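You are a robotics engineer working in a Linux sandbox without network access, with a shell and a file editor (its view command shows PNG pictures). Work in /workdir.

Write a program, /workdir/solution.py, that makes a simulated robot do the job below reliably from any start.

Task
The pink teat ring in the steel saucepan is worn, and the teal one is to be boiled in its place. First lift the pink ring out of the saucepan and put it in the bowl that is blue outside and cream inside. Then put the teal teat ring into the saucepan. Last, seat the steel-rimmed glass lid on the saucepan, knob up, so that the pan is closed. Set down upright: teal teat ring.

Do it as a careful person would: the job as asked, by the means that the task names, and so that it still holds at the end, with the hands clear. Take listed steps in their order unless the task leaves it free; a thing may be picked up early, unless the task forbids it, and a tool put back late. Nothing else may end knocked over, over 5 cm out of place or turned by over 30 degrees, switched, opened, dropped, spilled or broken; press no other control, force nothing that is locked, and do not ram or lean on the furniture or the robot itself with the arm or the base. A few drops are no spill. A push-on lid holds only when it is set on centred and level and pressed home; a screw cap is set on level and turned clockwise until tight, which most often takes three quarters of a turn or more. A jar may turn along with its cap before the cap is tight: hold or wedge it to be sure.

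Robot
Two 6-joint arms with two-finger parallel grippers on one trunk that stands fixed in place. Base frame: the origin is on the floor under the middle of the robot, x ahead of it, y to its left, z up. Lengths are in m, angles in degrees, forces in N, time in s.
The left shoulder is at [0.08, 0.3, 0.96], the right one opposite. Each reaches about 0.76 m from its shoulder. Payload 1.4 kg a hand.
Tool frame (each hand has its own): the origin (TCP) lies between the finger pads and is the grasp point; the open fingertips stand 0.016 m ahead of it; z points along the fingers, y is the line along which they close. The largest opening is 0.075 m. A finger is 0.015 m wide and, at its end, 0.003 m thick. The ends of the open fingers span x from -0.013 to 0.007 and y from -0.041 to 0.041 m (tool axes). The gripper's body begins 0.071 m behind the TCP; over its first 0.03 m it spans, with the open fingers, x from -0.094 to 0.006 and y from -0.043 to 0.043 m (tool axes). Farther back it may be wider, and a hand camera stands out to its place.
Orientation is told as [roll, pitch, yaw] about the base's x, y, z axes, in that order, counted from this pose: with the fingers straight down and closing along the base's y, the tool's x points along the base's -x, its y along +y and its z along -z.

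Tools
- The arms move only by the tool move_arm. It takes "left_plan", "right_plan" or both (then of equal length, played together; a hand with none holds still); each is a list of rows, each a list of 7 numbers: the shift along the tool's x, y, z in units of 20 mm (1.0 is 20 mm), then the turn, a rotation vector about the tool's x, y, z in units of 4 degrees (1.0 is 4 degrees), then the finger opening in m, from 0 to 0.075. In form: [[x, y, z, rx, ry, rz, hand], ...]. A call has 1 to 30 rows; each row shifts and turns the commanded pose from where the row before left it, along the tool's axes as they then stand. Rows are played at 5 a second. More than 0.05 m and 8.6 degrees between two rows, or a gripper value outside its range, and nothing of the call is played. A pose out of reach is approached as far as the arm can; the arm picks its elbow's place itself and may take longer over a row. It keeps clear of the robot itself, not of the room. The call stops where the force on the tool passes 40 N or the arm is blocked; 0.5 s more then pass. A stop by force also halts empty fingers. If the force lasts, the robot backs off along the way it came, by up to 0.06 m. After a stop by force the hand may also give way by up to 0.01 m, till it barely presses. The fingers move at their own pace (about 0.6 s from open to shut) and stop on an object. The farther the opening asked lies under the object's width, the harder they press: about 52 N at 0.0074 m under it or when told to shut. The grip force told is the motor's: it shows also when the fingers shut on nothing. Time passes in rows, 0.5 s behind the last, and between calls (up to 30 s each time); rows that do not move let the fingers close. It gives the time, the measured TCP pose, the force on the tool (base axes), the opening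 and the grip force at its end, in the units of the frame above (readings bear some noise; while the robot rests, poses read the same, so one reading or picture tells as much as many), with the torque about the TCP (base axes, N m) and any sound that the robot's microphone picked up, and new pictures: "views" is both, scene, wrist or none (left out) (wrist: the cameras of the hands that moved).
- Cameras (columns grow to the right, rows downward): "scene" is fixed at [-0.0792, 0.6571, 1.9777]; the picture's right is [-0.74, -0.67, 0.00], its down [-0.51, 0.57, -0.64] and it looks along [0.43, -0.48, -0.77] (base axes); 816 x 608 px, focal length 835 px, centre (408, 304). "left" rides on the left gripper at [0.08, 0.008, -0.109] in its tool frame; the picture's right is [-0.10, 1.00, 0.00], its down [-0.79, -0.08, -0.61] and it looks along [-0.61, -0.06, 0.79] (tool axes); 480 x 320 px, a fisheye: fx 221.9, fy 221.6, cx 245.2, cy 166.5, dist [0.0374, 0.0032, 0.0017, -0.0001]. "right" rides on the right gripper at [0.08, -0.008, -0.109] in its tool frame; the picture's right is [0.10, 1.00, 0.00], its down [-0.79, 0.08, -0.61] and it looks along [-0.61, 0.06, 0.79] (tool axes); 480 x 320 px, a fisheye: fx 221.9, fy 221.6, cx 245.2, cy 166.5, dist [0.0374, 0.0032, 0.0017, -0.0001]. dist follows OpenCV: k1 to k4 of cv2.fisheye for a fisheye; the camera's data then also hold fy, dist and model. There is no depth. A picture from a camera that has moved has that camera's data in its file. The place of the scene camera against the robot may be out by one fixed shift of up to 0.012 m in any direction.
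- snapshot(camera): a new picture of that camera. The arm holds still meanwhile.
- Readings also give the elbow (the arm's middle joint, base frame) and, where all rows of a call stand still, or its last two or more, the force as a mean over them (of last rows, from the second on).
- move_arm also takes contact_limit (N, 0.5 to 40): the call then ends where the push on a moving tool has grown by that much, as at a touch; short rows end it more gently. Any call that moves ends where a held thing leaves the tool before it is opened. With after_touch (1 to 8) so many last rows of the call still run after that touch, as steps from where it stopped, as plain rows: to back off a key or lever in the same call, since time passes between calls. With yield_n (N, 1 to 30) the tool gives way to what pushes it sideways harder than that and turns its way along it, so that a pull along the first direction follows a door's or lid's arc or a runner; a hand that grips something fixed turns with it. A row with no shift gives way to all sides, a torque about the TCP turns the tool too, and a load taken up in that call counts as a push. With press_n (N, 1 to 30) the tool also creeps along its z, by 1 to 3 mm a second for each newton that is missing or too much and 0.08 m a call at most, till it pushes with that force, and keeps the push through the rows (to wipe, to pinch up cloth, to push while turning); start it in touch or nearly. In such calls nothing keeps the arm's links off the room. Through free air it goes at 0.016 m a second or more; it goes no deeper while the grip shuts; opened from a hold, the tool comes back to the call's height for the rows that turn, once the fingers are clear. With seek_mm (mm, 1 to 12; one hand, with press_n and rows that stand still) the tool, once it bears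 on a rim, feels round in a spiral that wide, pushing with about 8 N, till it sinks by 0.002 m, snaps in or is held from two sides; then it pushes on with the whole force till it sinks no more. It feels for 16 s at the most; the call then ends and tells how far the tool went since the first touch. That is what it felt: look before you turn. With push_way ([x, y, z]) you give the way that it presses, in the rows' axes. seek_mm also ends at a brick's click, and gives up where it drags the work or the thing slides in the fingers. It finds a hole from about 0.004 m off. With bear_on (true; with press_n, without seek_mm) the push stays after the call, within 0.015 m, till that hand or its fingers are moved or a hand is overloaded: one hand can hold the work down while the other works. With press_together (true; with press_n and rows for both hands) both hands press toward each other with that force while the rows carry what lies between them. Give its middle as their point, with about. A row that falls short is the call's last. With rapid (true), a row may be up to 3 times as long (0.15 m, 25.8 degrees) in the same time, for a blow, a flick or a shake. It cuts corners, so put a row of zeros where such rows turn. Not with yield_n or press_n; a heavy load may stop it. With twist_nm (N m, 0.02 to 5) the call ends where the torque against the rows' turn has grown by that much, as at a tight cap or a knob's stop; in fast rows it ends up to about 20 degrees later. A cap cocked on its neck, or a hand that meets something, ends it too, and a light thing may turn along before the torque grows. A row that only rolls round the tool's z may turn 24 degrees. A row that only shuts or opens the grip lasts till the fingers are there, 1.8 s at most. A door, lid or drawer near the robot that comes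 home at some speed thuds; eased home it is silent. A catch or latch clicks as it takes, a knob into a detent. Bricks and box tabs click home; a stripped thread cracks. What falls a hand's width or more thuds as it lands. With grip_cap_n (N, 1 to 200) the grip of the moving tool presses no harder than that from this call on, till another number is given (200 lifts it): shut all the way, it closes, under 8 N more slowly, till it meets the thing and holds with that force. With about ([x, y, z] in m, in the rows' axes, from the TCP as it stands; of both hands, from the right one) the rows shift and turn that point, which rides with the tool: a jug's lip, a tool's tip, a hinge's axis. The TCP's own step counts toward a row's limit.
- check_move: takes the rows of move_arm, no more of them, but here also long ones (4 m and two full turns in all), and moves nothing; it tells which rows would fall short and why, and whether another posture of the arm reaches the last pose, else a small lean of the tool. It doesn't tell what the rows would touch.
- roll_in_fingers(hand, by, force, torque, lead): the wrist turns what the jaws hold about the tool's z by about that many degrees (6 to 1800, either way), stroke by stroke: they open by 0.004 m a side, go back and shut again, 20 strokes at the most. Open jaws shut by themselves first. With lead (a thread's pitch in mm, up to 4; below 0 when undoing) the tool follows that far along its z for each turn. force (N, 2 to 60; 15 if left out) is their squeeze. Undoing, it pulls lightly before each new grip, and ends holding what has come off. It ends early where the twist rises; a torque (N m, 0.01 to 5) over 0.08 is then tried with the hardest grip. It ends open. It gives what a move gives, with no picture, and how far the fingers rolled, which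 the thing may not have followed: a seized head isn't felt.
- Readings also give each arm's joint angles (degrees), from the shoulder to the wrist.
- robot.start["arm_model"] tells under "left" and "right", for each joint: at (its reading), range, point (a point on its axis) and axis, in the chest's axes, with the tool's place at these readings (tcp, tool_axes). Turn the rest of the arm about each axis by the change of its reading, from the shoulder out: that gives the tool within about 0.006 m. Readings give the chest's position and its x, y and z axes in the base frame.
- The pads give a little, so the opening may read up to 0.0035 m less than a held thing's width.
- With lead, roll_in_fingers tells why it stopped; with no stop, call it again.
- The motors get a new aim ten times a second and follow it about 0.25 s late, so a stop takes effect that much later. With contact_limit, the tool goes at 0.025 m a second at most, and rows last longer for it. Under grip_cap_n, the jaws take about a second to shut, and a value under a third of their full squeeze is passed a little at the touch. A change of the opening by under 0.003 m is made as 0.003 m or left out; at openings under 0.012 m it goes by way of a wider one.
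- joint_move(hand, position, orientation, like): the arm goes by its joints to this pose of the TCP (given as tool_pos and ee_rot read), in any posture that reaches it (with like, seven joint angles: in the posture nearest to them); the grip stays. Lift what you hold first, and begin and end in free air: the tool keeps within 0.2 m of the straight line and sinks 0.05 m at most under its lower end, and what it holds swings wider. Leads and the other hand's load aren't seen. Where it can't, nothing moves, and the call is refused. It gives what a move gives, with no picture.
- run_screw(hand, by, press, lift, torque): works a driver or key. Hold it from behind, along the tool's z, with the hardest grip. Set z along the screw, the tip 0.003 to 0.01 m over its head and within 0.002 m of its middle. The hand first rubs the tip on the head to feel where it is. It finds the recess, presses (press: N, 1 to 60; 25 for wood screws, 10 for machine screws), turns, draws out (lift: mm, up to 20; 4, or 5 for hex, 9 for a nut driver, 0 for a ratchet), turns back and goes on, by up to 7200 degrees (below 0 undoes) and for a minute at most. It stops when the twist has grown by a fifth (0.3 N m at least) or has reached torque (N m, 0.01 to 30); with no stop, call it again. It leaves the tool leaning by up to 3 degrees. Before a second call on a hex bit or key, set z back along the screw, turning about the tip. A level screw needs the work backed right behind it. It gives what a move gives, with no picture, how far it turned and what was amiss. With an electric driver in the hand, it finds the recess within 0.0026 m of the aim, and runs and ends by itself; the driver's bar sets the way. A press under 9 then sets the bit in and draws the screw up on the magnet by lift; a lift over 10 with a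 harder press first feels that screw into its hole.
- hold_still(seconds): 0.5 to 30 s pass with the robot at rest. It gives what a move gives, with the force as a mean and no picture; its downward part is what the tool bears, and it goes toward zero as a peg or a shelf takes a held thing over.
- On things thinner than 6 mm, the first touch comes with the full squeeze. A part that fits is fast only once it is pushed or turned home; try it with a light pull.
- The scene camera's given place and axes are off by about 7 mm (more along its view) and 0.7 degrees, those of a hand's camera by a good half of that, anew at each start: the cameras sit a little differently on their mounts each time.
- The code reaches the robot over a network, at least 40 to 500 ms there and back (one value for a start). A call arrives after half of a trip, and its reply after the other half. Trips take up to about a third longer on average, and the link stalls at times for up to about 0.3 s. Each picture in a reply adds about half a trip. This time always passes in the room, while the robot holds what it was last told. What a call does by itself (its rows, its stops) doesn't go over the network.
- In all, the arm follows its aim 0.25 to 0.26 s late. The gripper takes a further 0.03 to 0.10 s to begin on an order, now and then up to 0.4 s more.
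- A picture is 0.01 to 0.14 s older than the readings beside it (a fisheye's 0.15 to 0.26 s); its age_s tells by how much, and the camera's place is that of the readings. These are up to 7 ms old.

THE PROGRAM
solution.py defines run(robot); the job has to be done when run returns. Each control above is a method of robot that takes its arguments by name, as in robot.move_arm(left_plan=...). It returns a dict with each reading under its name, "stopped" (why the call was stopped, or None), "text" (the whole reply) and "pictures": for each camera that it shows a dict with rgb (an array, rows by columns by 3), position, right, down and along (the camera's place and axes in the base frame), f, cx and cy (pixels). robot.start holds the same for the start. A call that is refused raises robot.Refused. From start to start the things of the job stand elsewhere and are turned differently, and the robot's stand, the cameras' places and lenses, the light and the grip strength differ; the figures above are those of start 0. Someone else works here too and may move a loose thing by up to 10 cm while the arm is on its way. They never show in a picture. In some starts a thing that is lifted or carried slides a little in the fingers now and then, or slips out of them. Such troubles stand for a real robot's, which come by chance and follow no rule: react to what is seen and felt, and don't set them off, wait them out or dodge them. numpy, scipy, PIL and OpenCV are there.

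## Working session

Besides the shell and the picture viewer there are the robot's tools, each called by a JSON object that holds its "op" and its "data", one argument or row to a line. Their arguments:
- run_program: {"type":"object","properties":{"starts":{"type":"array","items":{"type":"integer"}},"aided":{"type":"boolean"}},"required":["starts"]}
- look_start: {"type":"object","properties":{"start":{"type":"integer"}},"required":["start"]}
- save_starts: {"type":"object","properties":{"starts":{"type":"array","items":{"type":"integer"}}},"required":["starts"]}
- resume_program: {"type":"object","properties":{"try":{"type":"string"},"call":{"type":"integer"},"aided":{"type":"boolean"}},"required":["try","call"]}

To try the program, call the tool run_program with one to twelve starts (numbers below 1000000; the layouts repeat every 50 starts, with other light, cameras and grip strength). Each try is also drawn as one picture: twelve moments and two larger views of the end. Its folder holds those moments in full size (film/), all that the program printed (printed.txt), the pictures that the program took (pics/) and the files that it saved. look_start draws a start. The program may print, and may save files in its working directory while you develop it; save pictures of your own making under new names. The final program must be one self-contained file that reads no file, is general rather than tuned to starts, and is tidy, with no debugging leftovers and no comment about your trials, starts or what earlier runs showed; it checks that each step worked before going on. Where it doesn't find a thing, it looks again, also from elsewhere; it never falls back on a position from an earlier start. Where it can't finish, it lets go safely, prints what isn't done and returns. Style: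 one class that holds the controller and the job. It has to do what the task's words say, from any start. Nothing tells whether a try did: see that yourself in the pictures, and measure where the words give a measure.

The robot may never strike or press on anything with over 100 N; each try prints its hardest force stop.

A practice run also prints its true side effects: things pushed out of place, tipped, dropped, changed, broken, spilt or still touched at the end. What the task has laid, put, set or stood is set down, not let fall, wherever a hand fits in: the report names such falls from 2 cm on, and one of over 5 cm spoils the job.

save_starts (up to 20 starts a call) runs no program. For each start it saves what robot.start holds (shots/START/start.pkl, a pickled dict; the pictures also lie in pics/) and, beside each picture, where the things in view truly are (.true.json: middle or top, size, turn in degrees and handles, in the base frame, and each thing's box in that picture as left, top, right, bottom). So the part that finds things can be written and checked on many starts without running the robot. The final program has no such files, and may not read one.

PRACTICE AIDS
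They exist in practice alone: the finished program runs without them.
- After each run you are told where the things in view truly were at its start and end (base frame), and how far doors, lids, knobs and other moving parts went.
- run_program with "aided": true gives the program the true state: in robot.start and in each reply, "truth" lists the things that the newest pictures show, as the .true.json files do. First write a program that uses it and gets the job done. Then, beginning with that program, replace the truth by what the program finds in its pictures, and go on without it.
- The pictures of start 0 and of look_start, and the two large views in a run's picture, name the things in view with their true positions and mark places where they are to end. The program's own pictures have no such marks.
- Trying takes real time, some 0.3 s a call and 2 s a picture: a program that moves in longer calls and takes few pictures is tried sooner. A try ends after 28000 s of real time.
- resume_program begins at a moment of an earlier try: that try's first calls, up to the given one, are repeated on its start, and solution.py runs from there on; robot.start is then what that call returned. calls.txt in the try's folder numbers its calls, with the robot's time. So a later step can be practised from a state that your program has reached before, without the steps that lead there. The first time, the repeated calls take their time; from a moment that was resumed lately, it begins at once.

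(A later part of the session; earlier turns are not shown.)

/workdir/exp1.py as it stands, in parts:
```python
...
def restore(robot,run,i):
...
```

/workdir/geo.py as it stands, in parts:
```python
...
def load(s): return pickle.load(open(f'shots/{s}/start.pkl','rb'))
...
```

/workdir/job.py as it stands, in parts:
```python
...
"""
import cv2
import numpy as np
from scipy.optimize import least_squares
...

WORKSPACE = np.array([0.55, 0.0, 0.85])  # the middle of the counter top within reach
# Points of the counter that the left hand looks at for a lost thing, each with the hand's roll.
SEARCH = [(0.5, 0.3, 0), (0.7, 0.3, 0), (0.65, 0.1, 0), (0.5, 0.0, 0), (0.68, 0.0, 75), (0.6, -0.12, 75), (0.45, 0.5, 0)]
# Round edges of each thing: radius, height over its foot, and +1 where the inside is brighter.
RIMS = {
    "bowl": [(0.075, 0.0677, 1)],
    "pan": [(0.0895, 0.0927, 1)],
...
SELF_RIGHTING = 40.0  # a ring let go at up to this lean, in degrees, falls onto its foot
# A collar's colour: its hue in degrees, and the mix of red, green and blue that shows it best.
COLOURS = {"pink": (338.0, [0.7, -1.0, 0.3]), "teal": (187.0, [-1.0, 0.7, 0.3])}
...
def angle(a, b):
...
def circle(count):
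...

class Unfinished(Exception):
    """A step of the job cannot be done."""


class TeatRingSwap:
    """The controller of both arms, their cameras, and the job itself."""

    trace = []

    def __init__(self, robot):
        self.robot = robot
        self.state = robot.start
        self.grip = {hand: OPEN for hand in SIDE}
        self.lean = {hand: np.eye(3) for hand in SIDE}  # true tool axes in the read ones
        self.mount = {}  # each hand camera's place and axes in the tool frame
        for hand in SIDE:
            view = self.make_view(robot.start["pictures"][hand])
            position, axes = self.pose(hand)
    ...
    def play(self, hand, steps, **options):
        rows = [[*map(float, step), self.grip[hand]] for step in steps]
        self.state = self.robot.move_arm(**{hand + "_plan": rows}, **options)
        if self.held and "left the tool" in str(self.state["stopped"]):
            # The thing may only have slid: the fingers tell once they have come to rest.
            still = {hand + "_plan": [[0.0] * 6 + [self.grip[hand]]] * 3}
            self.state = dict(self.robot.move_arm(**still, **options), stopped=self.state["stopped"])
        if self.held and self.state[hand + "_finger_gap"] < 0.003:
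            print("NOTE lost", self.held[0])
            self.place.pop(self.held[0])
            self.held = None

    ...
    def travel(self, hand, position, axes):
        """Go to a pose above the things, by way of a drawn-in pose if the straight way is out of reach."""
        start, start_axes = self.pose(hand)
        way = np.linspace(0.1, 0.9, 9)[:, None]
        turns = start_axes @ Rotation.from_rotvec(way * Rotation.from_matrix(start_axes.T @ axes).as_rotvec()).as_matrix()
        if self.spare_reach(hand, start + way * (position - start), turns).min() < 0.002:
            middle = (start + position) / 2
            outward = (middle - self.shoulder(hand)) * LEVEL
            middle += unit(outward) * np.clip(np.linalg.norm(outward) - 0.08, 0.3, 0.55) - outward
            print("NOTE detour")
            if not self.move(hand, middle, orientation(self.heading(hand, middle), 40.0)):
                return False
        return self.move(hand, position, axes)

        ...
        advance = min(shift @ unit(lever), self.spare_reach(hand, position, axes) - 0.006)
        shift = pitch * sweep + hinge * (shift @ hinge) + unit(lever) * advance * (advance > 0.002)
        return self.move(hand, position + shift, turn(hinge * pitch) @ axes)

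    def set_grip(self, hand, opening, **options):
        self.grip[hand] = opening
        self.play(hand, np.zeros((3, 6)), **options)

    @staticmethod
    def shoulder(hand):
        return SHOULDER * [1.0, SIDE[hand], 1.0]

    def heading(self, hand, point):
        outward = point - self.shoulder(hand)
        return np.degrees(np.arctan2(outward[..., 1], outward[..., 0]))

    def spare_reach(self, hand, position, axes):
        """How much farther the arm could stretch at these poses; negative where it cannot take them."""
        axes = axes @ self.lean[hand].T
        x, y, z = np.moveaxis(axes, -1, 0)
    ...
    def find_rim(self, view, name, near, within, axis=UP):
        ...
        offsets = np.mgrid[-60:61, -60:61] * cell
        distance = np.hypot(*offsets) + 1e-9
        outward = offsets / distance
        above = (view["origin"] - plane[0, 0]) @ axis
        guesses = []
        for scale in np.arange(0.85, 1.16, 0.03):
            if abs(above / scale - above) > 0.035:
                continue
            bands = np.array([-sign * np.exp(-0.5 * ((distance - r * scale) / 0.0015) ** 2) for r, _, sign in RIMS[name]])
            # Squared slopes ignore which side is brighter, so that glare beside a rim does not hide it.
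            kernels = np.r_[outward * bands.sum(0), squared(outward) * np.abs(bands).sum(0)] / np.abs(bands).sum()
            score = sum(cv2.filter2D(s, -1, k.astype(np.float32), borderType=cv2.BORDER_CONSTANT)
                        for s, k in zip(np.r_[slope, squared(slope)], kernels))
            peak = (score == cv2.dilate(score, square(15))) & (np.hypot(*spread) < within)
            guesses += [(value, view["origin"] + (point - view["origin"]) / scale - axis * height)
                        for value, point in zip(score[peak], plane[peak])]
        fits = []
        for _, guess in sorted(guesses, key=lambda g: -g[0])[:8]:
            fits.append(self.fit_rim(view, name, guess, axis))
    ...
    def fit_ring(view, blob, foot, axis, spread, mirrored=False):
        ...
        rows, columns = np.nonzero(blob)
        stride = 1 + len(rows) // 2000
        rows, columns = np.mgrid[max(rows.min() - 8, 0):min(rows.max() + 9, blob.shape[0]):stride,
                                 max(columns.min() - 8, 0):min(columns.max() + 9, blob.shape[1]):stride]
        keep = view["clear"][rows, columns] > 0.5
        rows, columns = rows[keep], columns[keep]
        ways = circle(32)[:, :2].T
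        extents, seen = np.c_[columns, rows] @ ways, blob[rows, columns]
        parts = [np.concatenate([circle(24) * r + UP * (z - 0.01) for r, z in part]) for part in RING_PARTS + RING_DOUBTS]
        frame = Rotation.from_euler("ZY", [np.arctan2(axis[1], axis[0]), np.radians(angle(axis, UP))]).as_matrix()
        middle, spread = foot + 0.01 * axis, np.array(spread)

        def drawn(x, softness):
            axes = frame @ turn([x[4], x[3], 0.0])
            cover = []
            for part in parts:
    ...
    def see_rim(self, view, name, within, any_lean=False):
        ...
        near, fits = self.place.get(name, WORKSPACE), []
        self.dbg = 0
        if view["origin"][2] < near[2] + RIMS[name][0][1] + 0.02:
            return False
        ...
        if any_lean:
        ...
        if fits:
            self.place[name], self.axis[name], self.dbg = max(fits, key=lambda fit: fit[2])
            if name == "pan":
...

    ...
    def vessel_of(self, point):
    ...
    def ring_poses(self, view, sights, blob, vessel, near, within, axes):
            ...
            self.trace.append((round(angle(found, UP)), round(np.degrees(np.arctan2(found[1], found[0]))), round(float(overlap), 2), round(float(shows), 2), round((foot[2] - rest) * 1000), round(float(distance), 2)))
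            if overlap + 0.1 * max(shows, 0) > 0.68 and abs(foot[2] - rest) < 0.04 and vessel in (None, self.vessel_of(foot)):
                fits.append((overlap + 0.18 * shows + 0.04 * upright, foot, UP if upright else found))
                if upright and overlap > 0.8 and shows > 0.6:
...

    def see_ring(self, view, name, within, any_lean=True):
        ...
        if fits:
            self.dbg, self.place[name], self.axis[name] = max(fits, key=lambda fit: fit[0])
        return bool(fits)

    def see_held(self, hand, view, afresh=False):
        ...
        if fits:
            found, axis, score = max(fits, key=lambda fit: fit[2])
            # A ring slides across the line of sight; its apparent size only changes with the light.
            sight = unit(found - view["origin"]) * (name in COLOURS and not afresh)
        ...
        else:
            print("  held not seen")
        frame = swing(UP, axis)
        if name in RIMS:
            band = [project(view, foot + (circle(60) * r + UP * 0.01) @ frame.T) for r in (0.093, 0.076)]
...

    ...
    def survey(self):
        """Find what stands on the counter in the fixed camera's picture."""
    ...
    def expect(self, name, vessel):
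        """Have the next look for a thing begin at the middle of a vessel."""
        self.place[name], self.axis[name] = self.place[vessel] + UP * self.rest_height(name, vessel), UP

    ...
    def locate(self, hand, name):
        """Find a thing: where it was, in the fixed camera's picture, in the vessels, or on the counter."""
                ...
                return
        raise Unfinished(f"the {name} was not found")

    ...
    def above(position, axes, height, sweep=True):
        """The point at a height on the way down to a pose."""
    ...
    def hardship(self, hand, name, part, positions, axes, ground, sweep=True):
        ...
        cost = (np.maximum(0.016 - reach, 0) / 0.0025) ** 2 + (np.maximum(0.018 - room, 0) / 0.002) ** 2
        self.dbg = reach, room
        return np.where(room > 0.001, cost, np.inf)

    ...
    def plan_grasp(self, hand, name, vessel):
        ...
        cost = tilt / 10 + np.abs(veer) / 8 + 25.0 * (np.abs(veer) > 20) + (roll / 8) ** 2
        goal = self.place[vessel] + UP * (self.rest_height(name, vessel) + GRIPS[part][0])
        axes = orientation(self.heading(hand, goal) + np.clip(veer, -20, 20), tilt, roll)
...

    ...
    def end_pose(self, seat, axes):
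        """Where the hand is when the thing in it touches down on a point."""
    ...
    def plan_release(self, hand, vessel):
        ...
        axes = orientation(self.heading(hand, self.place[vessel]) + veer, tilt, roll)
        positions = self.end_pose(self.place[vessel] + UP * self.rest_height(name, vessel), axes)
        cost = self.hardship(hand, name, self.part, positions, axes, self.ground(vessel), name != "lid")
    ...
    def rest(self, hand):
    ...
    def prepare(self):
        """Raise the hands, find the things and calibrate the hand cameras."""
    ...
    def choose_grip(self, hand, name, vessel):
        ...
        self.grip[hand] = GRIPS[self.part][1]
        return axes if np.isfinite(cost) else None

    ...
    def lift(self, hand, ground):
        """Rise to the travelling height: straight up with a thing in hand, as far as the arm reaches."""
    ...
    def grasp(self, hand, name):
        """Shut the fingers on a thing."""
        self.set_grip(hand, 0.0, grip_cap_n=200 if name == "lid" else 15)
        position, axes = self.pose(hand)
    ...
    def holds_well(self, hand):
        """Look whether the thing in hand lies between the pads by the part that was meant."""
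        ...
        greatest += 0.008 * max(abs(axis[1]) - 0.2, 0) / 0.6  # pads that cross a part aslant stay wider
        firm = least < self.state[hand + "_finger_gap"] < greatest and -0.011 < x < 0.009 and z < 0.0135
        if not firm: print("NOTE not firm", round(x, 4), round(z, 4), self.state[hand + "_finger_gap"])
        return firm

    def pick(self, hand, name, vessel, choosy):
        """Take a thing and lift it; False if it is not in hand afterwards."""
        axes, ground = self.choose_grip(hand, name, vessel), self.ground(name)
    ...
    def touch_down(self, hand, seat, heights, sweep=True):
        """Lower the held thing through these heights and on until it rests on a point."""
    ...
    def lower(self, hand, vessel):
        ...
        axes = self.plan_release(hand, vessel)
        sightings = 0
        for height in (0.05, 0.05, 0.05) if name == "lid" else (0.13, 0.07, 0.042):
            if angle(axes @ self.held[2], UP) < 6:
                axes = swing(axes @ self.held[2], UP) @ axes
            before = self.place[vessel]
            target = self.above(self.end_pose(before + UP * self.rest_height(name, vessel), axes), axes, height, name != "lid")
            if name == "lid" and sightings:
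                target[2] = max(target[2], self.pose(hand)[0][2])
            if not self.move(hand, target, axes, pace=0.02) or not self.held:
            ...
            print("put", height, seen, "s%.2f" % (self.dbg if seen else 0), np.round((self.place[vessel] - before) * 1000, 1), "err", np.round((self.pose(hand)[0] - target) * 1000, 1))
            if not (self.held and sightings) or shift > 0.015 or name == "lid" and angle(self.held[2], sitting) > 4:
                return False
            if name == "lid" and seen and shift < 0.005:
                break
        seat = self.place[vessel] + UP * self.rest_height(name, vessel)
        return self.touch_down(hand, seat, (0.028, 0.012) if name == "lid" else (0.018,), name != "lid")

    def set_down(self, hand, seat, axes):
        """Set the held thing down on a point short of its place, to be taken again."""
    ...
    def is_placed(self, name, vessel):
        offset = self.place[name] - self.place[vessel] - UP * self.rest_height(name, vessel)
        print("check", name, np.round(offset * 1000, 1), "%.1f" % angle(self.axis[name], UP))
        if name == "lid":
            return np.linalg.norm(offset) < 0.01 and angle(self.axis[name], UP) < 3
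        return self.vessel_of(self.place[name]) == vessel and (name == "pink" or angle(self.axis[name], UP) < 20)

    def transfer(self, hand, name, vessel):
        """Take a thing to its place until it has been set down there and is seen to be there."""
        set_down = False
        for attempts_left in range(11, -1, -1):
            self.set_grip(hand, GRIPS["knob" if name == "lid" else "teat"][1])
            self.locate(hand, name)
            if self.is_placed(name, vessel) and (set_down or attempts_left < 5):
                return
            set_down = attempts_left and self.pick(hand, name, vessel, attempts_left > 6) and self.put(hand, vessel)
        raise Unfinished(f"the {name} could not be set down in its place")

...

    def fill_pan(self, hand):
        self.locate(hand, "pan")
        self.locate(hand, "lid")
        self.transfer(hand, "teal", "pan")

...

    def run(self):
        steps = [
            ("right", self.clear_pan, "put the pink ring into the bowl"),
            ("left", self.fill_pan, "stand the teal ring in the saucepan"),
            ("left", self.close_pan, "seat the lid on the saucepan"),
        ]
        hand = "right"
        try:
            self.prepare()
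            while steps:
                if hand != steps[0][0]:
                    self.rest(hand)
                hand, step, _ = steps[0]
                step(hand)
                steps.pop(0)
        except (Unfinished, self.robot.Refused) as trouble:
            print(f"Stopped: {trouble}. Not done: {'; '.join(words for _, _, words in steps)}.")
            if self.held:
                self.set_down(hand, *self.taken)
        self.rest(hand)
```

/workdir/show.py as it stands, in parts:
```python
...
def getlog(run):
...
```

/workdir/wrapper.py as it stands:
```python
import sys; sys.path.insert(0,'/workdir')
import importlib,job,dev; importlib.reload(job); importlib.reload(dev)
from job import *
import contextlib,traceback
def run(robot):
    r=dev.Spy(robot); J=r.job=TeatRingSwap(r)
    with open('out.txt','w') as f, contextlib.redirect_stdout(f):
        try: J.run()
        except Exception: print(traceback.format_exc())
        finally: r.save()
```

{"op": "run_program", "data": {
  "starts": [625,637,649],
  "aided": true
}}

```text
start 625: the program ran to its end; ended at 230 s after 140 calls; force stops 0; side effects: none; picture: runs/031_start625/film.png
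truly, at the start (base frame, m): teat ring middle [0.5, -0.07, 0.881], turned -90.0 degrees; cereal bowl middle [0.497, -0.323, 0.884], turned -88.0 degrees; teat ring middle [0.691, 0.079, 0.876], turned 70.0 degrees; saucepan middle [0.583, -0.07, 0.899], turned 0.0 degrees; saucepan lid middle [0.424, 0.257, 0.879], turned -121.0 degrees; top drawer middle [0.549, 0.097, 0.706], slid to 0.0 (shut 0.0, open 0.38); kitchen scale tare button middle [0.632, -0.479, 0.869], slid to -0.0 (shut 0.0, open 0.002); teat cover middle [0.637, 0.483, 0.875], turned -90.0 degrees; kitchen scale middle [0.715, -0.42, 0.859], turned -87.0 degrees; pan cupboard left door middle [0.369, -0.386, 0.454], turned to 0.0 degrees (shut 0.0, open 100.0)
truly, at the end (base frame, m): teat ring middle [0.499, -0.324, 0.884], turned -120.0 degrees; cereal bowl middle [0.497, -0.323, 0.884], turned -88.0 degrees; teat ring middle [0.502, -0.069, 0.881], turned 50.0 degrees; saucepan middle [0.583, -0.07, 0.899], turned 0.0 degrees; saucepan lid middle [0.499, -0.071, 0.965], turned -155.0 degrees; teat cover middle [0.637, 0.483, 0.875], turned -90.0 degrees
truly, parts that move: top drawer slides from 0 (shut) to 380 (open) mm: 0 at the start, 0 to 0 on the way, 0 at the end; kitchen scale tare button slides from 0 (shut) to 2 (open) mm: -0 at the start, -0 to -0 on the way, -0 at the end; pan cupboard left door turns from 0 (shut) to 100 (open) degrees: 0 at the start, 0 to 0 on the way, 0 at the end; kettle switch turns from 0 (shut) to 14 (open) degrees: 0 at the start, 0 to 0 on the way, 0 at the end

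start 637: the program ran to its end; ended at 205 s after 124 calls; force stops 0; side effects: none; picture: runs/031_start637/film.png
truly, at the start (base frame, m): teat ring middle [0.55, -0.02, 0.881], turned -90.0 degrees; cereal bowl middle [0.514, -0.356, 0.884], turned 70.0 degrees; teat ring middle [0.781, 0.13, 0.876], turned 52.0 degrees; saucepan middle [0.633, -0.02, 0.899], turned 0.0 degrees; saucepan lid middle [0.564, 0.289, 0.879], turned 49.0 degrees; top drawer middle [0.599, 0.147, 0.706], slid to 0.0 (shut 0.0, open 0.38); teat cover middle [0.687, 0.533, 0.875], turned -90.0 degrees; kitchen scale tare button middle [0.682, -0.429, 0.869], slid to -0.0 (shut 0.0, open 0.002); pan cupboard left door middle [0.419, -0.336, 0.454], turned to 0.0 degrees (shut 0.0, open 100.0)
truly, at the end (base frame, m): teat ring middle [0.521, -0.355, 0.884], turned -128.0 degrees; cereal bowl middle [0.514, -0.356, 0.884], turned 70.0 degrees; teat ring middle [0.543, -0.015, 0.881], turned 41.0 degrees; saucepan middle [0.633, -0.02, 0.899], turned 0.0 degrees; saucepan lid middle [0.549, -0.021, 0.965], turned 15.0 degrees
truly, parts that move: top drawer slides from 0 (shut) to 380 (open) mm: 0 at the start, 0 to 0 on the way, 0 at the end; kitchen scale tare button slides from 0 (shut) to 2 (open) mm: -0 at the start, -0 to -0 on the way, -0 at the end; pan cupboard left door turns from 0 (shut) to 100 (open) degrees: 0 at the start, 0 to 0 on the way, 0 at the end; microwave door turns from 0 (shut) to 100 (open) degrees: 0 at the start, 0 to 0 on the way, 0 at the end; kettle switch turns from 0 (shut) to 14 (open) degrees: 0 at the start, 0 to 0 on the way, 0 at the end; kettle lid turns from 0 (shut) to 85 (open) degrees: -0 at the start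, -0 to -0 on the way, -0 at the end

start 649: the program ran to its end; ended at 194 s after 117 calls; force stops 0; side effects: none; picture: runs/031_start649/film.png
truly, at the start (base frame, m): teat ring middle [0.5, 0.03, 0.881], turned -90.0 degrees; cereal bowl middle [0.446, -0.211, 0.884], turned 126.0 degrees; teat ring middle [0.645, 0.261, 0.876], turned -160.0 degrees; saucepan middle [0.583, 0.03, 0.899], turned 0.0 degrees; saucepan lid middle [0.465, 0.342, 0.879], turned 139.0 degrees; top drawer middle [0.549, 0.197, 0.706], slid to 0.0 (shut 0.0, open 0.38); kitchen scale middle [0.715, -0.32, 0.859], turned -87.0 degrees; pan cupboard left door middle [0.369, -0.286, 0.454], turned to 0.0 degrees (shut 0.0, open 100.0); teat cover middle [0.637, 0.583, 0.875], turned -90.0 degrees
truly, at the end (base frame, m): teat ring middle [0.448, -0.21, 0.884], turned -113.0 degrees; cereal bowl middle [0.446, -0.211, 0.884], turned 126.0 degrees; teat ring middle [0.497, 0.033, 0.881], turned 173.0 degrees; saucepan middle [0.583, 0.03, 0.899], turned 0.0 degrees; saucepan lid middle [0.5, 0.031, 0.965], turned 102.0 degrees
truly, parts that move: top drawer slides from 0 (shut) to 380 (open) mm: 0 at the start, 0 to 0 on the way, 0 at the end; pan cupboard left door turns from 0 (shut) to 100 (open) degrees: 0 at the start, 0 to 0 on the way, 0 at the end; kitchen scale tare button slides from 0 (shut) to 2 (open) mm: -0 at the start, -0 to -0 on the way, -0 at the end; kettle switch turns from 0 (shut) to 14 (open) degrees: 0 at the start, 0 to 0 on the way, 0 at the end; kettle lid turns from 0 (shut) to 85 (open) degrees: -0 at the start, -0 to -0 on the way, -0 at the end; middle drawer slides from 0 (shut) to 380 (open) mm: 0 at the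 start, 0 to 0 on the way, 0 at the end
```

```bash
cd /workdir && W=900 python brief.py 031 | tr -d '\n' | sed 's/==/\n==/g; s/   / /g'; python - <<'E'
from show import getlog
L=getlog('031_start625')
print([e['left_grip_force'] for e in L if e['left_grip_force']>20])
E
```

```text
== 031_start625  pink <0.0 20.0 0.0 c2.0> [3 0 4] [0 0 -2] H(-1,0,3;0.0124) not firm -0.0013 0.003 0.0124  pink <0.0 20.0 0.0 c2.0> [-1 0 0] not firm -0.0032 0.0035 0.0117  pink <0.0 20.0 0.0 c2.0> [3 0 3] H(1,0,5;0.0105) H(2,0,5;0.0105)  teal <0.0 52.0 0.0 c11.2> [-2 -2 2] H(1,0,7;0.01) H(1,0,8;0.01)  lid <0.0 46.0 0.0 c4.6> [-2 0 3] H(-1,0,9;0.0402) H(-1,0,9;0.0402)
== 031_start637  pink <0.0 30.0 0.0 c3.0> [-1 0 2] H(3,0,8;0.0104) H(6,0,10;0.0088)  teal <0.0 68.0 30.0 c34.7> [2 1 0] H(3,1,9;0.0112) H(3,0,11;0.0096)  lid <0.0 44.0 0.0 c4.4>  lid <0.0 44.0 0.0 c4.4> [-2 -1 2] H(-1,0,8;0.04) H(-1,0,9;0.04)
== 031_start649  pink <0.0 30.0 0.0 c3.0> [-1 0 4] [0 0 -1] H(3,0,6;0.0106) H(5,0,5;0.0096)  teal <0.0 34.0 0.0 c3.4> [-3 -2 2] [3 -2 0] [1 -2 1] H(-1,0,8;0.0109) H(-1,0,8;0.0109)  lid <0.0 34.0 0.0 c3.4> [-7 0 1] [0 0 -1] H(0,0,6;0.0399) H(0,0,5;0.0399)Traceback (most recent call last):
  File "<stdin>", line 3, in <module>
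KeyError: 'left_grip_force'
```

```bash
cd /workdir && cat exp1.py | head -30; sed -n 100,108p runs/029_start625/calls.txt | cut -c1-120; python - <<'E'
from show import getlog
L=getlog('031_start625')
print([e.get('left_grip_force') for e in L if e.get('left_grip_force',0)>20])
E
```

```text
import sys; sys.path.insert(0,'/workdir')
import importlib,job,dev,pickle,copy; importlib.reload(job); importlib.reload(dev)
from job import *
def restore(robot,run,i):
    L=pickle.load(open(f'/workdir/runs/{run}/log.pkl','rb'))
    class R: start=L[0]
    J=TeatRingSwap(R); J.__dict__.update(copy.deepcopy(L[i]['job'])); J.robot=robot; J.state=robot.start
    return J
def ring(J,h):
    p=np.array(J.state[h+'_tool_pos']); T=[t for t in J.state.get('truth') or [] if t['name']=='teat ring']
    t=min(T,key=lambda t:np.linalg.norm(t['centre']-p)); return t['centre'],t['tilt']
100 164.6 s move_arm
101 165.6 s move_arm
102 166.9 s move_arm
103 167.9 s move_arm
104 170.6 s move_arm
105 171.5 s move_arm
106 174.8 s move_arm
107 176.2 s move_arm
108 177.2 s move_arm
[51.0, 50.5, 51.1, 51.1, 51.0, 51.1, 51.0, 51.3, 50.7, 51.2]
```

```bash
cd /workdir && cat > solution.py <<'E'
import sys; sys.path.insert(0,'/workdir')
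from exp1 import *
def run(robot):
    J=restore(robot,'029_start625',103)
    J.grasp('left','lid'); print(J.state['left_grip_force'],J.state['left_finger_gap'])
    J.holds_well('left'); J.lift('left',.85); print(J.state['stopped'],J.state['left_tool_pos'],J.state['left_finger_gap'])
E
```

```text
(no output)
```

{"op": "resume_program", "data": {
  "try": "029_start625",
  "call": 103,
  "aided": true
}}

```text
start 625: the program ran to its end; ended at 175 s after 4 calls; force stops 0; side effects: none; picture: runs/032_start625/film.png
truly, at the start (base frame, m): teat ring middle [0.5, -0.07, 0.881], turned -90.0 degrees; cereal bowl middle [0.497, -0.323, 0.884], turned -88.0 degrees; teat ring middle [0.691, 0.079, 0.876], turned 70.0 degrees; saucepan middle [0.583, -0.07, 0.899], turned 0.0 degrees; saucepan lid middle [0.424, 0.257, 0.879], turned -121.0 degrees; top drawer middle [0.549, 0.097, 0.706], slid to 0.0 (shut 0.0, open 0.38); kitchen scale tare button middle [0.632, -0.479, 0.869], slid to -0.0 (shut 0.0, open 0.002); teat cover middle [0.637, 0.483, 0.875], turned -90.0 degrees; kitchen scale middle [0.715, -0.42, 0.859], turned -87.0 degrees; pan cupboard left door middle [0.369, -0.386, 0.454], turned to 0.0 degrees (shut 0.0, open 100.0)
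truly, at the end (base frame, m): teat ring middle [0.499, -0.324, 0.884], turned -121.0 degrees; cereal bowl middle [0.497, -0.323, 0.884], turned -88.0 degrees; teat ring middle [0.5, -0.072, 0.881], turned 50.0 degrees; saucepan middle [0.583, -0.07, 0.899], turned 0.0 degrees; saucepan lid middle [0.415, 0.259, 0.879], turned -121.0 degrees; teat cover middle [0.637, 0.483, 0.875], turned -90.0 degrees; top drawer middle [0.549, 0.097, 0.706], slid to 0.0 (shut 0.0, open 0.38); spare teat cover middle [0.8, 0.15, 0.875], turned -90.0 degrees; kettle switch middle [0.789, 0.481, 1.052], turned to 0.0 degrees (shut 0.0, open 14.0)
truly, parts that move: top drawer slides from 0 (shut) to 380 (open) mm: 0 at the start, 0 to 0 on the way, 0 at the end; kitchen scale tare button slides from 0 (shut) to 2 (open) mm: -0 at the start, -0 to -0 on the way, -0 at the end; pan cupboard left door turns from 0 (shut) to 100 (open) degrees: 0 at the start, 0 to 0 on the way, 0 at the end; kettle switch turns from 0 (shut) to 14 (open) degrees: 0 at the start, 0 to 0 on the way, 0 at the end; middle drawer slides from 0 (shut) to 380 (open) mm: 0 at the start, 0 to 0 on the way, 0 at the end
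50.8 0.04
  held [-0.3  0.2  9. ] [-41.4  -0.5 -39.2] s0.44 0.04
NOTE lost lid
stopped in row 6 (left hand): the held thing left the tool; the commanded pose is now the measured one [0.4185, 0.2563, 0.9764] 0.0
```

```bash
cd /workdir && cp wrapper.py solution.py && sed -i 's/grip_cap_n=200 if name == "lid" else 15/grip_cap_n=40 if name == "lid" else 15/' job.py && cat > t_creep.py <<'E'
import glob,pickle,sys,numpy as np
from job import *
rows=[]
for d in sorted(glob.glob('runs/0*_start*')):
    if int(d[5:8]) not in (22,27,28,29,30,31): continue
    L=pickle.load(open(d+'/log.pkl','rb')); cur=None
    for i,e in enumerate(L):
        H=e.get('job',{}).get('held')
        if H and H[0] in COLOURS:
            h='left' if H[0]=='teal' else 'right'
            if cur is None: cur=dict(run=d[5:],name=H[0],g=[],z=[],x=[],t0=e['time'],ax=H[2])
            cur['g'].append(e[h+'_finger_gap']); b=H[1]+H[2]*.049; cur['z'].append(b[2]); cur['x'].append(b[0]); cur['t']=e['time']-cur['t0']
        elif cur:
            if len(cur['g'])>4: rows.append(cur)
            cur=None
for r in sorted(rows,key=lambda r:min(r['g']))[:16]:
    print(r['run'],r['name'],np.round(r['ax'],2),'t%.0f'%r['t'],'gap',' '.join('%.0f'%(g*1e4) for g in r['g']),'| z',' '.join('%.0f'%(g*1e3) for g in r['z'][1::2]),'| x',' '.join('%.0f'%(g*1e3) for g in r['x'][1::2]))
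print(len(rows))
E
python t_creep.py
```

```text
022_start400 teal [-0.72 -0.61 -0.34] t15 gap 112 90 90 90 90 90 90 0 0 | z 8 12 15 16 | x 3 5 4 4
030_start644 pink [-0.44 -0.01 -0.9 ] t16 gap 105 105 105 102 102 88 88 88 88 88 88 88 | z 5 6 6 8 8 8 | x -1 -0 2 5 5 5
031_start637 pink [-0.51 -0.01 -0.86] t17 gap 104 104 104 88 88 88 88 88 88 88 88 88 | z 8 8 10 10 9 9 | x 2 3 6 6 7 7
028_start614 teal [-0.51 -0.   -0.86] t15 gap 89 89 89 89 89 89 89 89 89 89 89 | z 6 6 7 7 7 | x 4 4 3 3 3
029_start626 teal [-0.59  0.   -0.81] t17 gap 89 89 89 89 89 89 89 89 89 89 89 | z 5 4 6 6 6 | x 4 5 3 3 3
027_start607 pink [-0.52 -0.   -0.85] t16 gap 96 96 96 90 90 90 90 90 90 90 90 | z 3 2 4 5 4 | x 2 4 4 4 4
028_start621 teal [-0.83  0.   -0.56] t17 gap 90 90 90 90 90 90 90 90 90 90 90 | z 6 8 8 8 8 | x 3 2 2 2 2
029_start634 teal [-0.88 -0.   -0.48] t15 gap 99 99 99 90 90 90 90 90 90 90 90 | z 5 8 9 9 9 | x 1 0 4 4 4
030_start641 teal [-0.88  0.   -0.47] t15 gap 90 90 90 90 90 90 90 90 90 90 90 | z 5 8 7 8 8 | x 4 3 3 3 3
022_start388 teal [-0.84  0.39 -0.39] t15 gap 103 99 99 91 91 91 91 91 91 91 91 | z 10 10 11 11 11 | x 1 2 3 3 3
022_start550 teal [-0.66 -0.67 -0.34] t17 gap 137 91 91 91 91 91 91 91 91 91 91 | z 5 7 7 10 10 | x 3 4 5 4 4
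022_start400 pink [-0.68 -0.   -0.73] t17 gap 92 92 92 92 92 92 92 92 92 92 92 | z 9 10 11 12 21 | x 5 4 4 3 -2
028_start614 pink [-0.45 -0.01 -0.89] t16 gap 109 109 109 106 106 106 106 106 106 92 92 92 | z 6 6 5 6 5 5 | x 0 1 3 3 3 3
030_start642 pink [-0.64 -0.   -0.77] t17 gap 107 100 100 92 92 92 92 92 92 92 92 92 | z 6 8 9 10 9 9 | x 2 2 6 5 6 6
022_start437 pink [-0.51 -0.   -0.86] t16 gap 94 98 98 96 96 96 96 96 96 96 96 | z 9 10 12 13 13 | x 4 4 4 3 3
022_start500 teal [-0.71 -0.6  -0.36] t16 gap 137 97 97 94 94 94 94 94 94 94 94 | z 7 9 9 11 11 | x -1 4 4 4 4
118
```

```bash
cd /workdir && cp job.py v9.py && python - <<'E'
import re
s=open('job.py').read()
def rep(a,b,n=1):
    global s
    assert s.count(a)==n,(a,s.count(a))
    s=s.replace(a,b)
# ---- debugging out
rep('''            print("NOTE lost", self.held[0])
''','''            print(f"The {NAMES[self.held[0]]} is not in the fingers any more.")
''')
rep('''            found, axis, score = max(fits, key=lambda fit: fit[2])
''','''            found, axis, _ = max(fits, key=lambda fit: fit[2])
''')
rep('''        else:
            print("  held not seen")
''','')
s=re.sub(r'(?m)^ *(if height < 0.01: |if not firm: |i = cost.argmin\(\); )?print\((?!f").*\n','',s)
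s=re.sub(r'(?m)^ *self\.trace\.append.*\n','',s)
rep('    trace = []\n\n','')
rep('        self.dbg = 0\n','')
rep('        self.dbg = reach, room\n','')
rep('self.place[name], self.axis[name], self.dbg = max','self.place[name], self.axis[name], _ = max')
rep('self.dbg, self.place[name], self.axis[name] = max','_, self.place[name], self.axis[name] = max')
rep('''        firm = least < self.state[hand + "_finger_gap"] < greatest and -0.011 < x < 0.009 and z < 0.0135
        return firm
''','''        return least < self.state[hand + "_finger_gap"] < greatest and -0.011 < x < 0.009 and z < 0.0135
''')
# ---- one class, safe ending
rep('''class Unfinished(Exception):
    """A step of the job cannot be done."""


''','')
rep('raise Unfinished(f"the {name} was not found")','raise RuntimeError(f"the {NAMES[name]} was not found")')
rep('raise Unfinished(f"the {name} could not be set down in its place")','raise RuntimeError(f"the {NAMES[name]} could not be brought to its place")')
rep('return np.where(room > 0.001, cost, np.inf)','return np.where(room > 0.001, cost, IMPOSSIBLE)')
rep('return axes if np.isfinite(cost) else None','return axes if cost < IMPOSSIBLE else None')
a=s.index('    def run(self):')
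s=s[:a]+'''    def run(self):
        steps = [
            ("right", self.clear_pan, "put the pink ring into the bowl"),
            ("left", self.fill_pan, "stand the teal ring in the saucepan"),
            ("left", self.close_pan, "seat the lid on the saucepan"),
        ]
        hand = "right"
        try:
            self.prepare()
            while steps:
                if hand != steps[0][0]:
                    self.rest(hand)
                hand, step, _ = steps[0]
                step(hand)
                steps.pop(0)
        except Exception as trouble:  # whatever it is, the hand still has to let go and draw back
            print(f"Stopped: {trouble}. Not done: {'; '.join(words for _, _, words in steps)}.")
        with contextlib.suppress(self.robot.Refused):
            if self.held:
                self.set_down(hand, *self.taken)
            self.lift(hand, WORKSPACE[2])
            self.rest(hand)


def run(robot):
    TeatRingSwap(robot).run()
'''
rep('import cv2\n','import contextlib\n\nimport cv2\n')
rep('''WORKSPACE = np.array''','''NAMES = {"pink": "pink ring", "teal": "teal ring", "pan": "saucepan", "bowl": "blue bowl", "lid": "glass lid"}
WORKSPACE = np.array''')
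rep('''# A collar's colour:''','''IMPOSSIBLE = 1e4  # the cost of a pose that is out of reach or has no room
# A collar's colour:''')
open('final.py','w').write(s)
E
grep -n "print\|dbg\|trace" final.py; awk 'length>120{print FILENAME": "FNR": "length}' final.py; python -m pyflakes final.py 2>&1 | head; wc -l final.py
```

```text
226:            print(f"The {NAMES[self.held[0]]} is not in the fingers any more.")
1125:            print(f"Stopped: {trouble}. Not done: {'; '.join(words for _, _, words in steps)}.")
final.py: 49: 121
final.py: 252: 122
final.py: 431: 122
final.py: 497: 122
final.py: 618: 126
final.py: 1033: 127
python3.13: No module named pyflakes
1134 final.py
```

```bash
cd /workdir && python - <<'E'
s=open('final.py').read()
def rep(a,b,n=1):
    global s
    assert s.count(a)==n,(a,s.count(a))
    s=s.replace(a,b)
rep('''SEARCH = [(0.5, 0.3, 0), (0.7, 0.3, 0), (0.65, 0.1, 0), (0.5, 0.0, 0), (0.68, 0.0, 75), (0.6, -0.12, 75), (0.45, 0.5, 0)]
''','''SEARCH = [
    (0.5, 0.3, 0), (0.7, 0.3, 0), (0.65, 0.1, 0), (0.5, 0.0, 0), (0.68, 0.0, 75), (0.6, -0.12, 75), (0.45, 0.5, 0),
]
''')
rep("# Points of the counter that the left hand looks at for a lost thing, each with the hand's roll.",
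    "# Where the left hand looks for a lost thing: x, y and the hand's roll. The right hand mirrors it.")
rep('''        turns = start_axes @ Rotation.from_rotvec(way * Rotation.from_matrix(start_axes.T @ axes).as_rotvec()).as_matrix()
''','''        twist = Rotation.from_matrix(start_axes.T @ axes).as_rotvec()
        turns = start_axes @ Rotation.from_rotvec(way * twist).as_matrix()
''')
rep('''            bands = np.array([-sign * np.exp(-0.5 * ((distance - r * scale) / 0.0015) ** 2) for r, _, sign in RIMS[name]])
''','''            bands = np.array([-sign * np.exp(-0.5 * ((distance - r * scale) / 0.0015) ** 2)
                              for r, _, sign in RIMS[name]])
''')
rep('''        parts = [np.concatenate([circle(24) * r + UP * (z - 0.01) for r, z in part]) for part in RING_PARTS + RING_DOUBTS]
''','''        parts = [np.concatenate([circle(24) * r + UP * (z - 0.01) for r, z in part])
                 for part in RING_PARTS + RING_DOUBTS]
''')
rep('''            if overlap + 0.1 * max(shows, 0) > 0.68 and abs(foot[2] - rest) < 0.04 and vessel in (None, self.vessel_of(foot)):
''','''            possible = abs(foot[2] - rest) < 0.04 and vessel in (None, self.vessel_of(foot))
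            if possible and overlap + 0.1 * max(shows, 0) > 0.68:
''')
rep('''            target = self.above(self.end_pose(before + UP * self.rest_height(name, vessel), axes), axes, height, name != "lid")
            if name == "lid" and sightings:
''','''            target = self.above(self.end_pose(self.seat(name, vessel), axes), axes, height, sweep=not is_lid)
            if is_lid and sightings:
''')
rep('''        sightings = 0
        for height in (0.05, 0.05, 0.05) if name == "lid" else (0.13, 0.07, 0.042):
''','''        is_lid, sightings = name == "lid", 0
        for height in (0.05, 0.05, 0.05) if is_lid else (0.13, 0.07, 0.042):
''')
rep('''shift > 0.015 or name == "lid" and angle(self.held[2], sitting) > 4:''','''shift > 0.015 or (is_lid and angle(self.held[2], sitting) > 4):''')
rep('''            if name == "lid" and seen and shift < 0.005:
                break
        seat = self.place[vessel] + UP * self.rest_height(name, vessel)
        return self.touch_down(hand, seat, (0.028, 0.012) if name == "lid" else (0.018,), name != "lid")
''','''            if is_lid and seen and shift < 0.005:
                break
        return self.touch_down(hand, self.seat(name, vessel), (0.028, 0.012) if is_lid else (0.018,), sweep=not is_lid)
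''')
rep('''    @staticmethod
    def rest_height(name, vessel):
        return LID_SEAT if name == "lid" else FLOORS[vessel]
''','''    def seat(self, name, vessel):
        """Where the foot of a thing is to rest in or on a vessel."""
        return self.place[vessel] + UP * (LID_SEAT if name == "lid" else FLOORS[vessel])
''')
rep("self.place[name], self.axis[name] = self.place[vessel] + UP * self.rest_height(name, vessel), UP","self.place[name], self.axis[name] = self.seat(name, vessel), UP")
rep("goal = self.place[vessel] + UP * (self.rest_height(name, vessel) + GRIPS[part][0])","goal = self.seat(name, vessel) + UP * GRIPS[part][0]")
rep("positions = self.end_pose(self.place[vessel] + UP * self.rest_height(name, vessel), axes)","positions = self.end_pose(self.seat(name, vessel), axes)")
rep('''        offset = self.place[name] - self.place[vessel] - UP * self.rest_height(name, vessel)
        if name == "lid":
            return np.linalg.norm(offset) < 0.01 and angle(self.axis[name], UP) < 3
        return self.vessel_of(self.place[name]) == vessel and (name == "pink" or angle(self.axis[name], UP) < 20)
''','''        """Whether the lid was last seen seated, the pink ring in its vessel, or the teal one upright in it."""
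        lean = angle(self.axis[name], UP)
        if name == "lid":
            return np.linalg.norm(self.place[name] - self.seat(name, vessel)) < 0.01 and lean < 3
        return self.vessel_of(self.place[name]) == vessel and (name == "pink" or lean < 20)
''')
rep('''        """Take a thing to its place until it has been set down there and is seen to be there."""
        set_down = False
        for attempts_left in range(11, -1, -1):
            self.set_grip(hand, GRIPS["knob" if name == "lid" else "teat"][1])
            self.locate(hand, name)
            if self.is_placed(name, vessel) and (set_down or attempts_left < 5):
                return
            set_down = attempts_left and self.pick(hand, name, vessel, attempts_left > 6) and self.put(hand, vessel)
''','''        """Take a thing to its place until it is seen to be there.

        The earlier attempts insist on a good grip, and on setting down properly what has only fallen into place.
        """
        set_down = False
        for attempt in range(ATTEMPTS + 1):
            self.set_grip(hand, GRIPS["knob" if name == "lid" else "teat"][1])
            self.locate(hand, name)
            if self.is_placed(name, vessel) and (set_down or attempt > 6):
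                return
            if attempt < ATTEMPTS:
                set_down = self.pick(hand, name, vessel, choosy=attempt < 5) and self.put(hand, vessel)
''')
rep('IMPOSSIBLE = 1e4','ATTEMPTS = 11  # at moving one thing\nIMPOSSIBLE = 1e4')
rep('''        """Take a thing and lift it; False if it is not in hand afterwards."""''','''        """Take a thing and lift it; False if it is not in hand afterwards. A choosy hand gives up a poor grip."""''')
rep('''    def fill_pan(self, hand):
        self.locate(hand, "pan")
        self.locate(hand, "lid")
''','''    def fill_pan(self, hand):
        self.locate(hand, "pan")
        self.locate(hand, "lid")  # the hand has to pass over it
''')
assert 'rest_height' not in s
open('final.py','w').write(s)
E
awk 'length>120{print FILENAME": "FNR": "length}' final.py; sed -n 1,110p final.py
```

```text
"""Swap the pink teat ring in the saucepan for the teal one, then close the pan.

The arms' readings are only good to about a centimetre, so every grasp and every
set-down is steered by the camera of the hand that does it.
"""
import contextlib

import cv2
import numpy as np
from scipy.optimize import least_squares
from scipy.spatial.transform import Rotation

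UP = np.array([0.0, 0.0, 1.0])
LEVEL = np.array([1.0, 1.0, 0.0])
FINGERS_DOWN = np.diag([-1.0, 1.0, -1.0])
SIDE = {"left": 1.0, "right": -1.0}
OPEN = 0.075

# The arm: its upright first axis (for the left side), link lengths and the wrist in tool axes.
SHOULDER, SHOULDER_OFFSET = np.array([0.06, 0.3, 0.96]), 0.02
UPPER_ARM, FOREARM, WRIST_LINK, FOREARM_KINK = 0.264, 0.2523, 0.074, np.radians(13.8)
WRIST = np.array([-0.044, 0.0, -0.166])

# A finger's outline as its camera sees it; y counts from the pad.
FINGER_EDGES = np.array([
    [[-0.051, 0.002, -0.0365], [-0.009, 0.0, 0.011]],
    [[0.006, 0.0024, 0.016], [0.006, 0.0075, -0.012]],
    [[0.006, 0.0075, -0.012], [0.006, 0.0249, -0.054]],
])
FINGER_CORNERS = np.array([
    [0.007, 0.0, 0.017], [-0.009, 0.0, 0.015], [0.007, 0.003, 0.017], [0.007, 0.027, -0.056],
    [0.007, 0.029, -0.072], [0.007, 0.0, -0.072], [-0.075, 0.0, -0.065],
])

# The hand as balls: x, y, z, radius, and a weight that lets the fingertips go nearer to things.
FINGER_BALLS = np.array([
    [-0.001, 0.001, 0.013, 0.003, 4], [0.003, 0.0, -0.010, 0.006, 1],
    [0.0, 0.008, -0.033, 0.009, 1], [-0.002, 0.018, -0.058, 0.012, 1],
])
HAND_BALLS = np.array([
    *[[x, y, -0.085, 0.016, 1] for x in (-0.008, -0.08) for y in (-0.033, 0.033)],
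    *np.linspace([0.087, 0.008, -0.118, 0.015, 1], [0.01, 0.008, -0.122, 0.012, 1], 5),
    *[[-0.044, 0.0, z, 0.04, 1] for z in (-0.13, -0.18, -0.24)],
])

NAMES = {"pink": "pink ring", "teal": "teal ring", "pan": "saucepan", "bowl": "blue bowl", "lid": "glass lid"}
WORKSPACE = np.array([0.55, 0.0, 0.85])  # the middle of the counter top within reach
# Where the left hand looks for a lost thing: x, y and the hand's roll. The right hand mirrors it.
SEARCH = [
    (0.5, 0.3, 0), (0.7, 0.3, 0), (0.65, 0.1, 0), (0.5, 0.0, 0), (0.68, 0.0, 75), (0.6, -0.12, 75), (0.45, 0.5, 0),
]
# Round edges of each thing: radius, height over its foot, and +1 where the inside is brighter.
RIMS = {
    "bowl": [(0.075, 0.0677, 1)],
    "pan": [(0.0895, 0.0927, 1)],
    "lid": [(0.0905, 0.010, 1), (0.0793, 0.010, -1)],
}
# A teat ring's convex parts as circles (radius, height): flange, collar, dome and tip of the teat.
RING_PARTS = [
    [(0.023, 0.0), (0.023, 0.005)],
    [(0.0205, 0.005), (0.0205, 0.0175), (0.019, 0.020)],
    [(0.0123, 0.020), (0.012, 0.028), (0.007, 0.036)],
    [(0.0055, 0.036), (0.006, 0.047), (0.002, 0.052)],
]
# Two more that may or may not show its colour: its hollow, and its mirror image in the counter.
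RING_DOUBTS = [[(0.0185, 0.0)], [(0.023, 0.0), (0.0205, -0.02)]]
RING_LYING = np.radians(117.0)  # how far from upright a fallen ring comes to rest
FLOORS = {"pan": 0.005, "bowl": 0.008}  # the height of each vessel's floor
FEET = {"pan": 0.084, "bowl": 0.05}  # and the radius of its foot
LID_SEAT = 0.086  # of the seated lid's foot over the pan's
# How a lid may lie on the pan or lean on it: its lean, how many directions to try, and its height.
LID_LEANS = [(0, 1, 0.09), (13, 7, 0.085), (26, 12, 0.06), (39, 16, 0.055), (52, 20, 0.07)]
PAN_HANDLE = np.linspace([0.1, 0.08], [0.245, 0.09], 10)  # radius and height along its middle
# What the hand has to keep clear of: hoops of inner radius, outer radius and height.
HOOPS = {
    "pan": [(0.082, 0.090, 0.093), (0.0, 0.085, 0.005)],
    "bowl": [(0.067, 0.075, 0.068), (0.05, 0.07, 0.035), (0.035, 0.06, 0.016), (0.0, 0.05, 0.008)],
    "lid": [(0.0, 0.091, 0.013), (0.0, 0.07, 0.023), (0.0, 0.045, 0.031), (0.0, 0.02, 0.058)],
    "pink": [(0.0, 0.023, 0.052)],
    "teal": [(0.0, 0.023, 0.052)],
}
# Where a thing can be gripped: the height over its foot, the opening that goes round it there,
# and the least and greatest gap of fingers that have shut on that very part.
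GRIPS = {
    "teat": (0.049, 0.045, 0.007, 0.0116),
    "dome": (0.028, 0.04, 0.017, 0.028),
    "collar": (0.007, 0.062, 0.036, 0.049),
    "knob": (0.048, OPEN, 0.036, 0.044),
}
BITE = np.array([0.0, 0.0, 0.007])  # where the gripped point is to lie in the tool frame
TRAVEL_HEIGHT = 0.185
# The way down to a thing, as heights and how far back the hand is there. It ends in a forward
# sweep, so that no joint turns round in its play on the last stretch.
DESCENT = ([0.0, 0.07, 0.14], [0.0, 0.05, 0.065])
SELF_RIGHTING = 40.0  # a ring let go at up to this lean, in degrees, falls onto its foot
ATTEMPTS = 11  # at moving one thing
IMPOSSIBLE = 1e4  # the cost of a pose that is out of reach or has no room
# A collar's colour: its hue in degrees, and the mix of red, green and blue that shows it best.
COLOURS = {"pink": (338.0, [0.7, -1.0, 0.3]), "teal": (187.0, [-1.0, 0.7, 0.3])}
SHADES = (0.23, 0.05)  # how faint that colour may be: first without reflections, then with deep shadow


def unit(v):
    return v / (np.linalg.norm(v, axis=-1, keepdims=True) + 1e-12)


def turn(rotvec):
    return cv2.Rodrigues(np.array(rotvec, float))[0]
```

```bash
cd /workdir && cat > t_survey.py <<'E'
import glob,pickle,sys,numpy as np,time
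import final
class R: pass
k=int(sys.argv[1]); n=0; worst={}; miss=[]
for d in sorted(glob.glob('runs/0*_start*'))[k::2]:
    if int(d[5:8])<10: continue
    try: L=pickle.load(open(d+'/log.pkl','rb'))
    except Exception: continue
    S=[e for e in L[:8] if e['call']=='snapshot' and e.get('truth')]
    if not S: continue
    e=S[0]; r=R(); r.start=L[0]; r.snapshot=lambda camera:e
    J=final.TeatRingSwap(r); J.survey(); n+=1
    T={}
    for t in L[0]['truth']+e['truth']:
        c=np.array(t['centre'])
        if t['name']=='teat ring' and c[2]<.879: T['teal']=c
        if t['name']=='saucepan': T['pan']=c-[.083,0,0]
        if t['name']=='saucepan lid': T['lid']=c
        if t['name']=='cereal bowl': T['bowl']=c
    for nm,c in T.items():
        if nm not in J.place: miss.append((d[5:],nm)); continue
        err=np.linalg.norm((J.place[nm]-c)[:2])
        if err>.045: print('WRONG',d,nm,np.round(J.place[nm],3),c)
        worst[nm]=max(worst.get(nm,0),round(float(err),3))
print(n,worst,miss)
E
(timeout 560 python t_survey.py 0 > s0.txt 2>&1 &  timeout 560 python t_survey.py 1 > s1.txt 2>&1; wait); cat s0.txt s1.txt
```

```text
77 {'bowl': 0.037, 'teal': 0.031, 'pan': 0.029, 'lid': 0.031} [('017_start213', 'bowl'), ('018_start213', 'bowl'), ('019_start213', 'bowl'), ('020_start213', 'bowl')]
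78 {'bowl': 0.037, 'teal': 0.032, 'pan': 0.028, 'lid': 0.029} [('016_start213', 'bowl'), ('019_start333', 'bowl'), ('021_start213', 'bowl'), ('029_start635', 'bowl'), ('030_start645', 'teal')]
```

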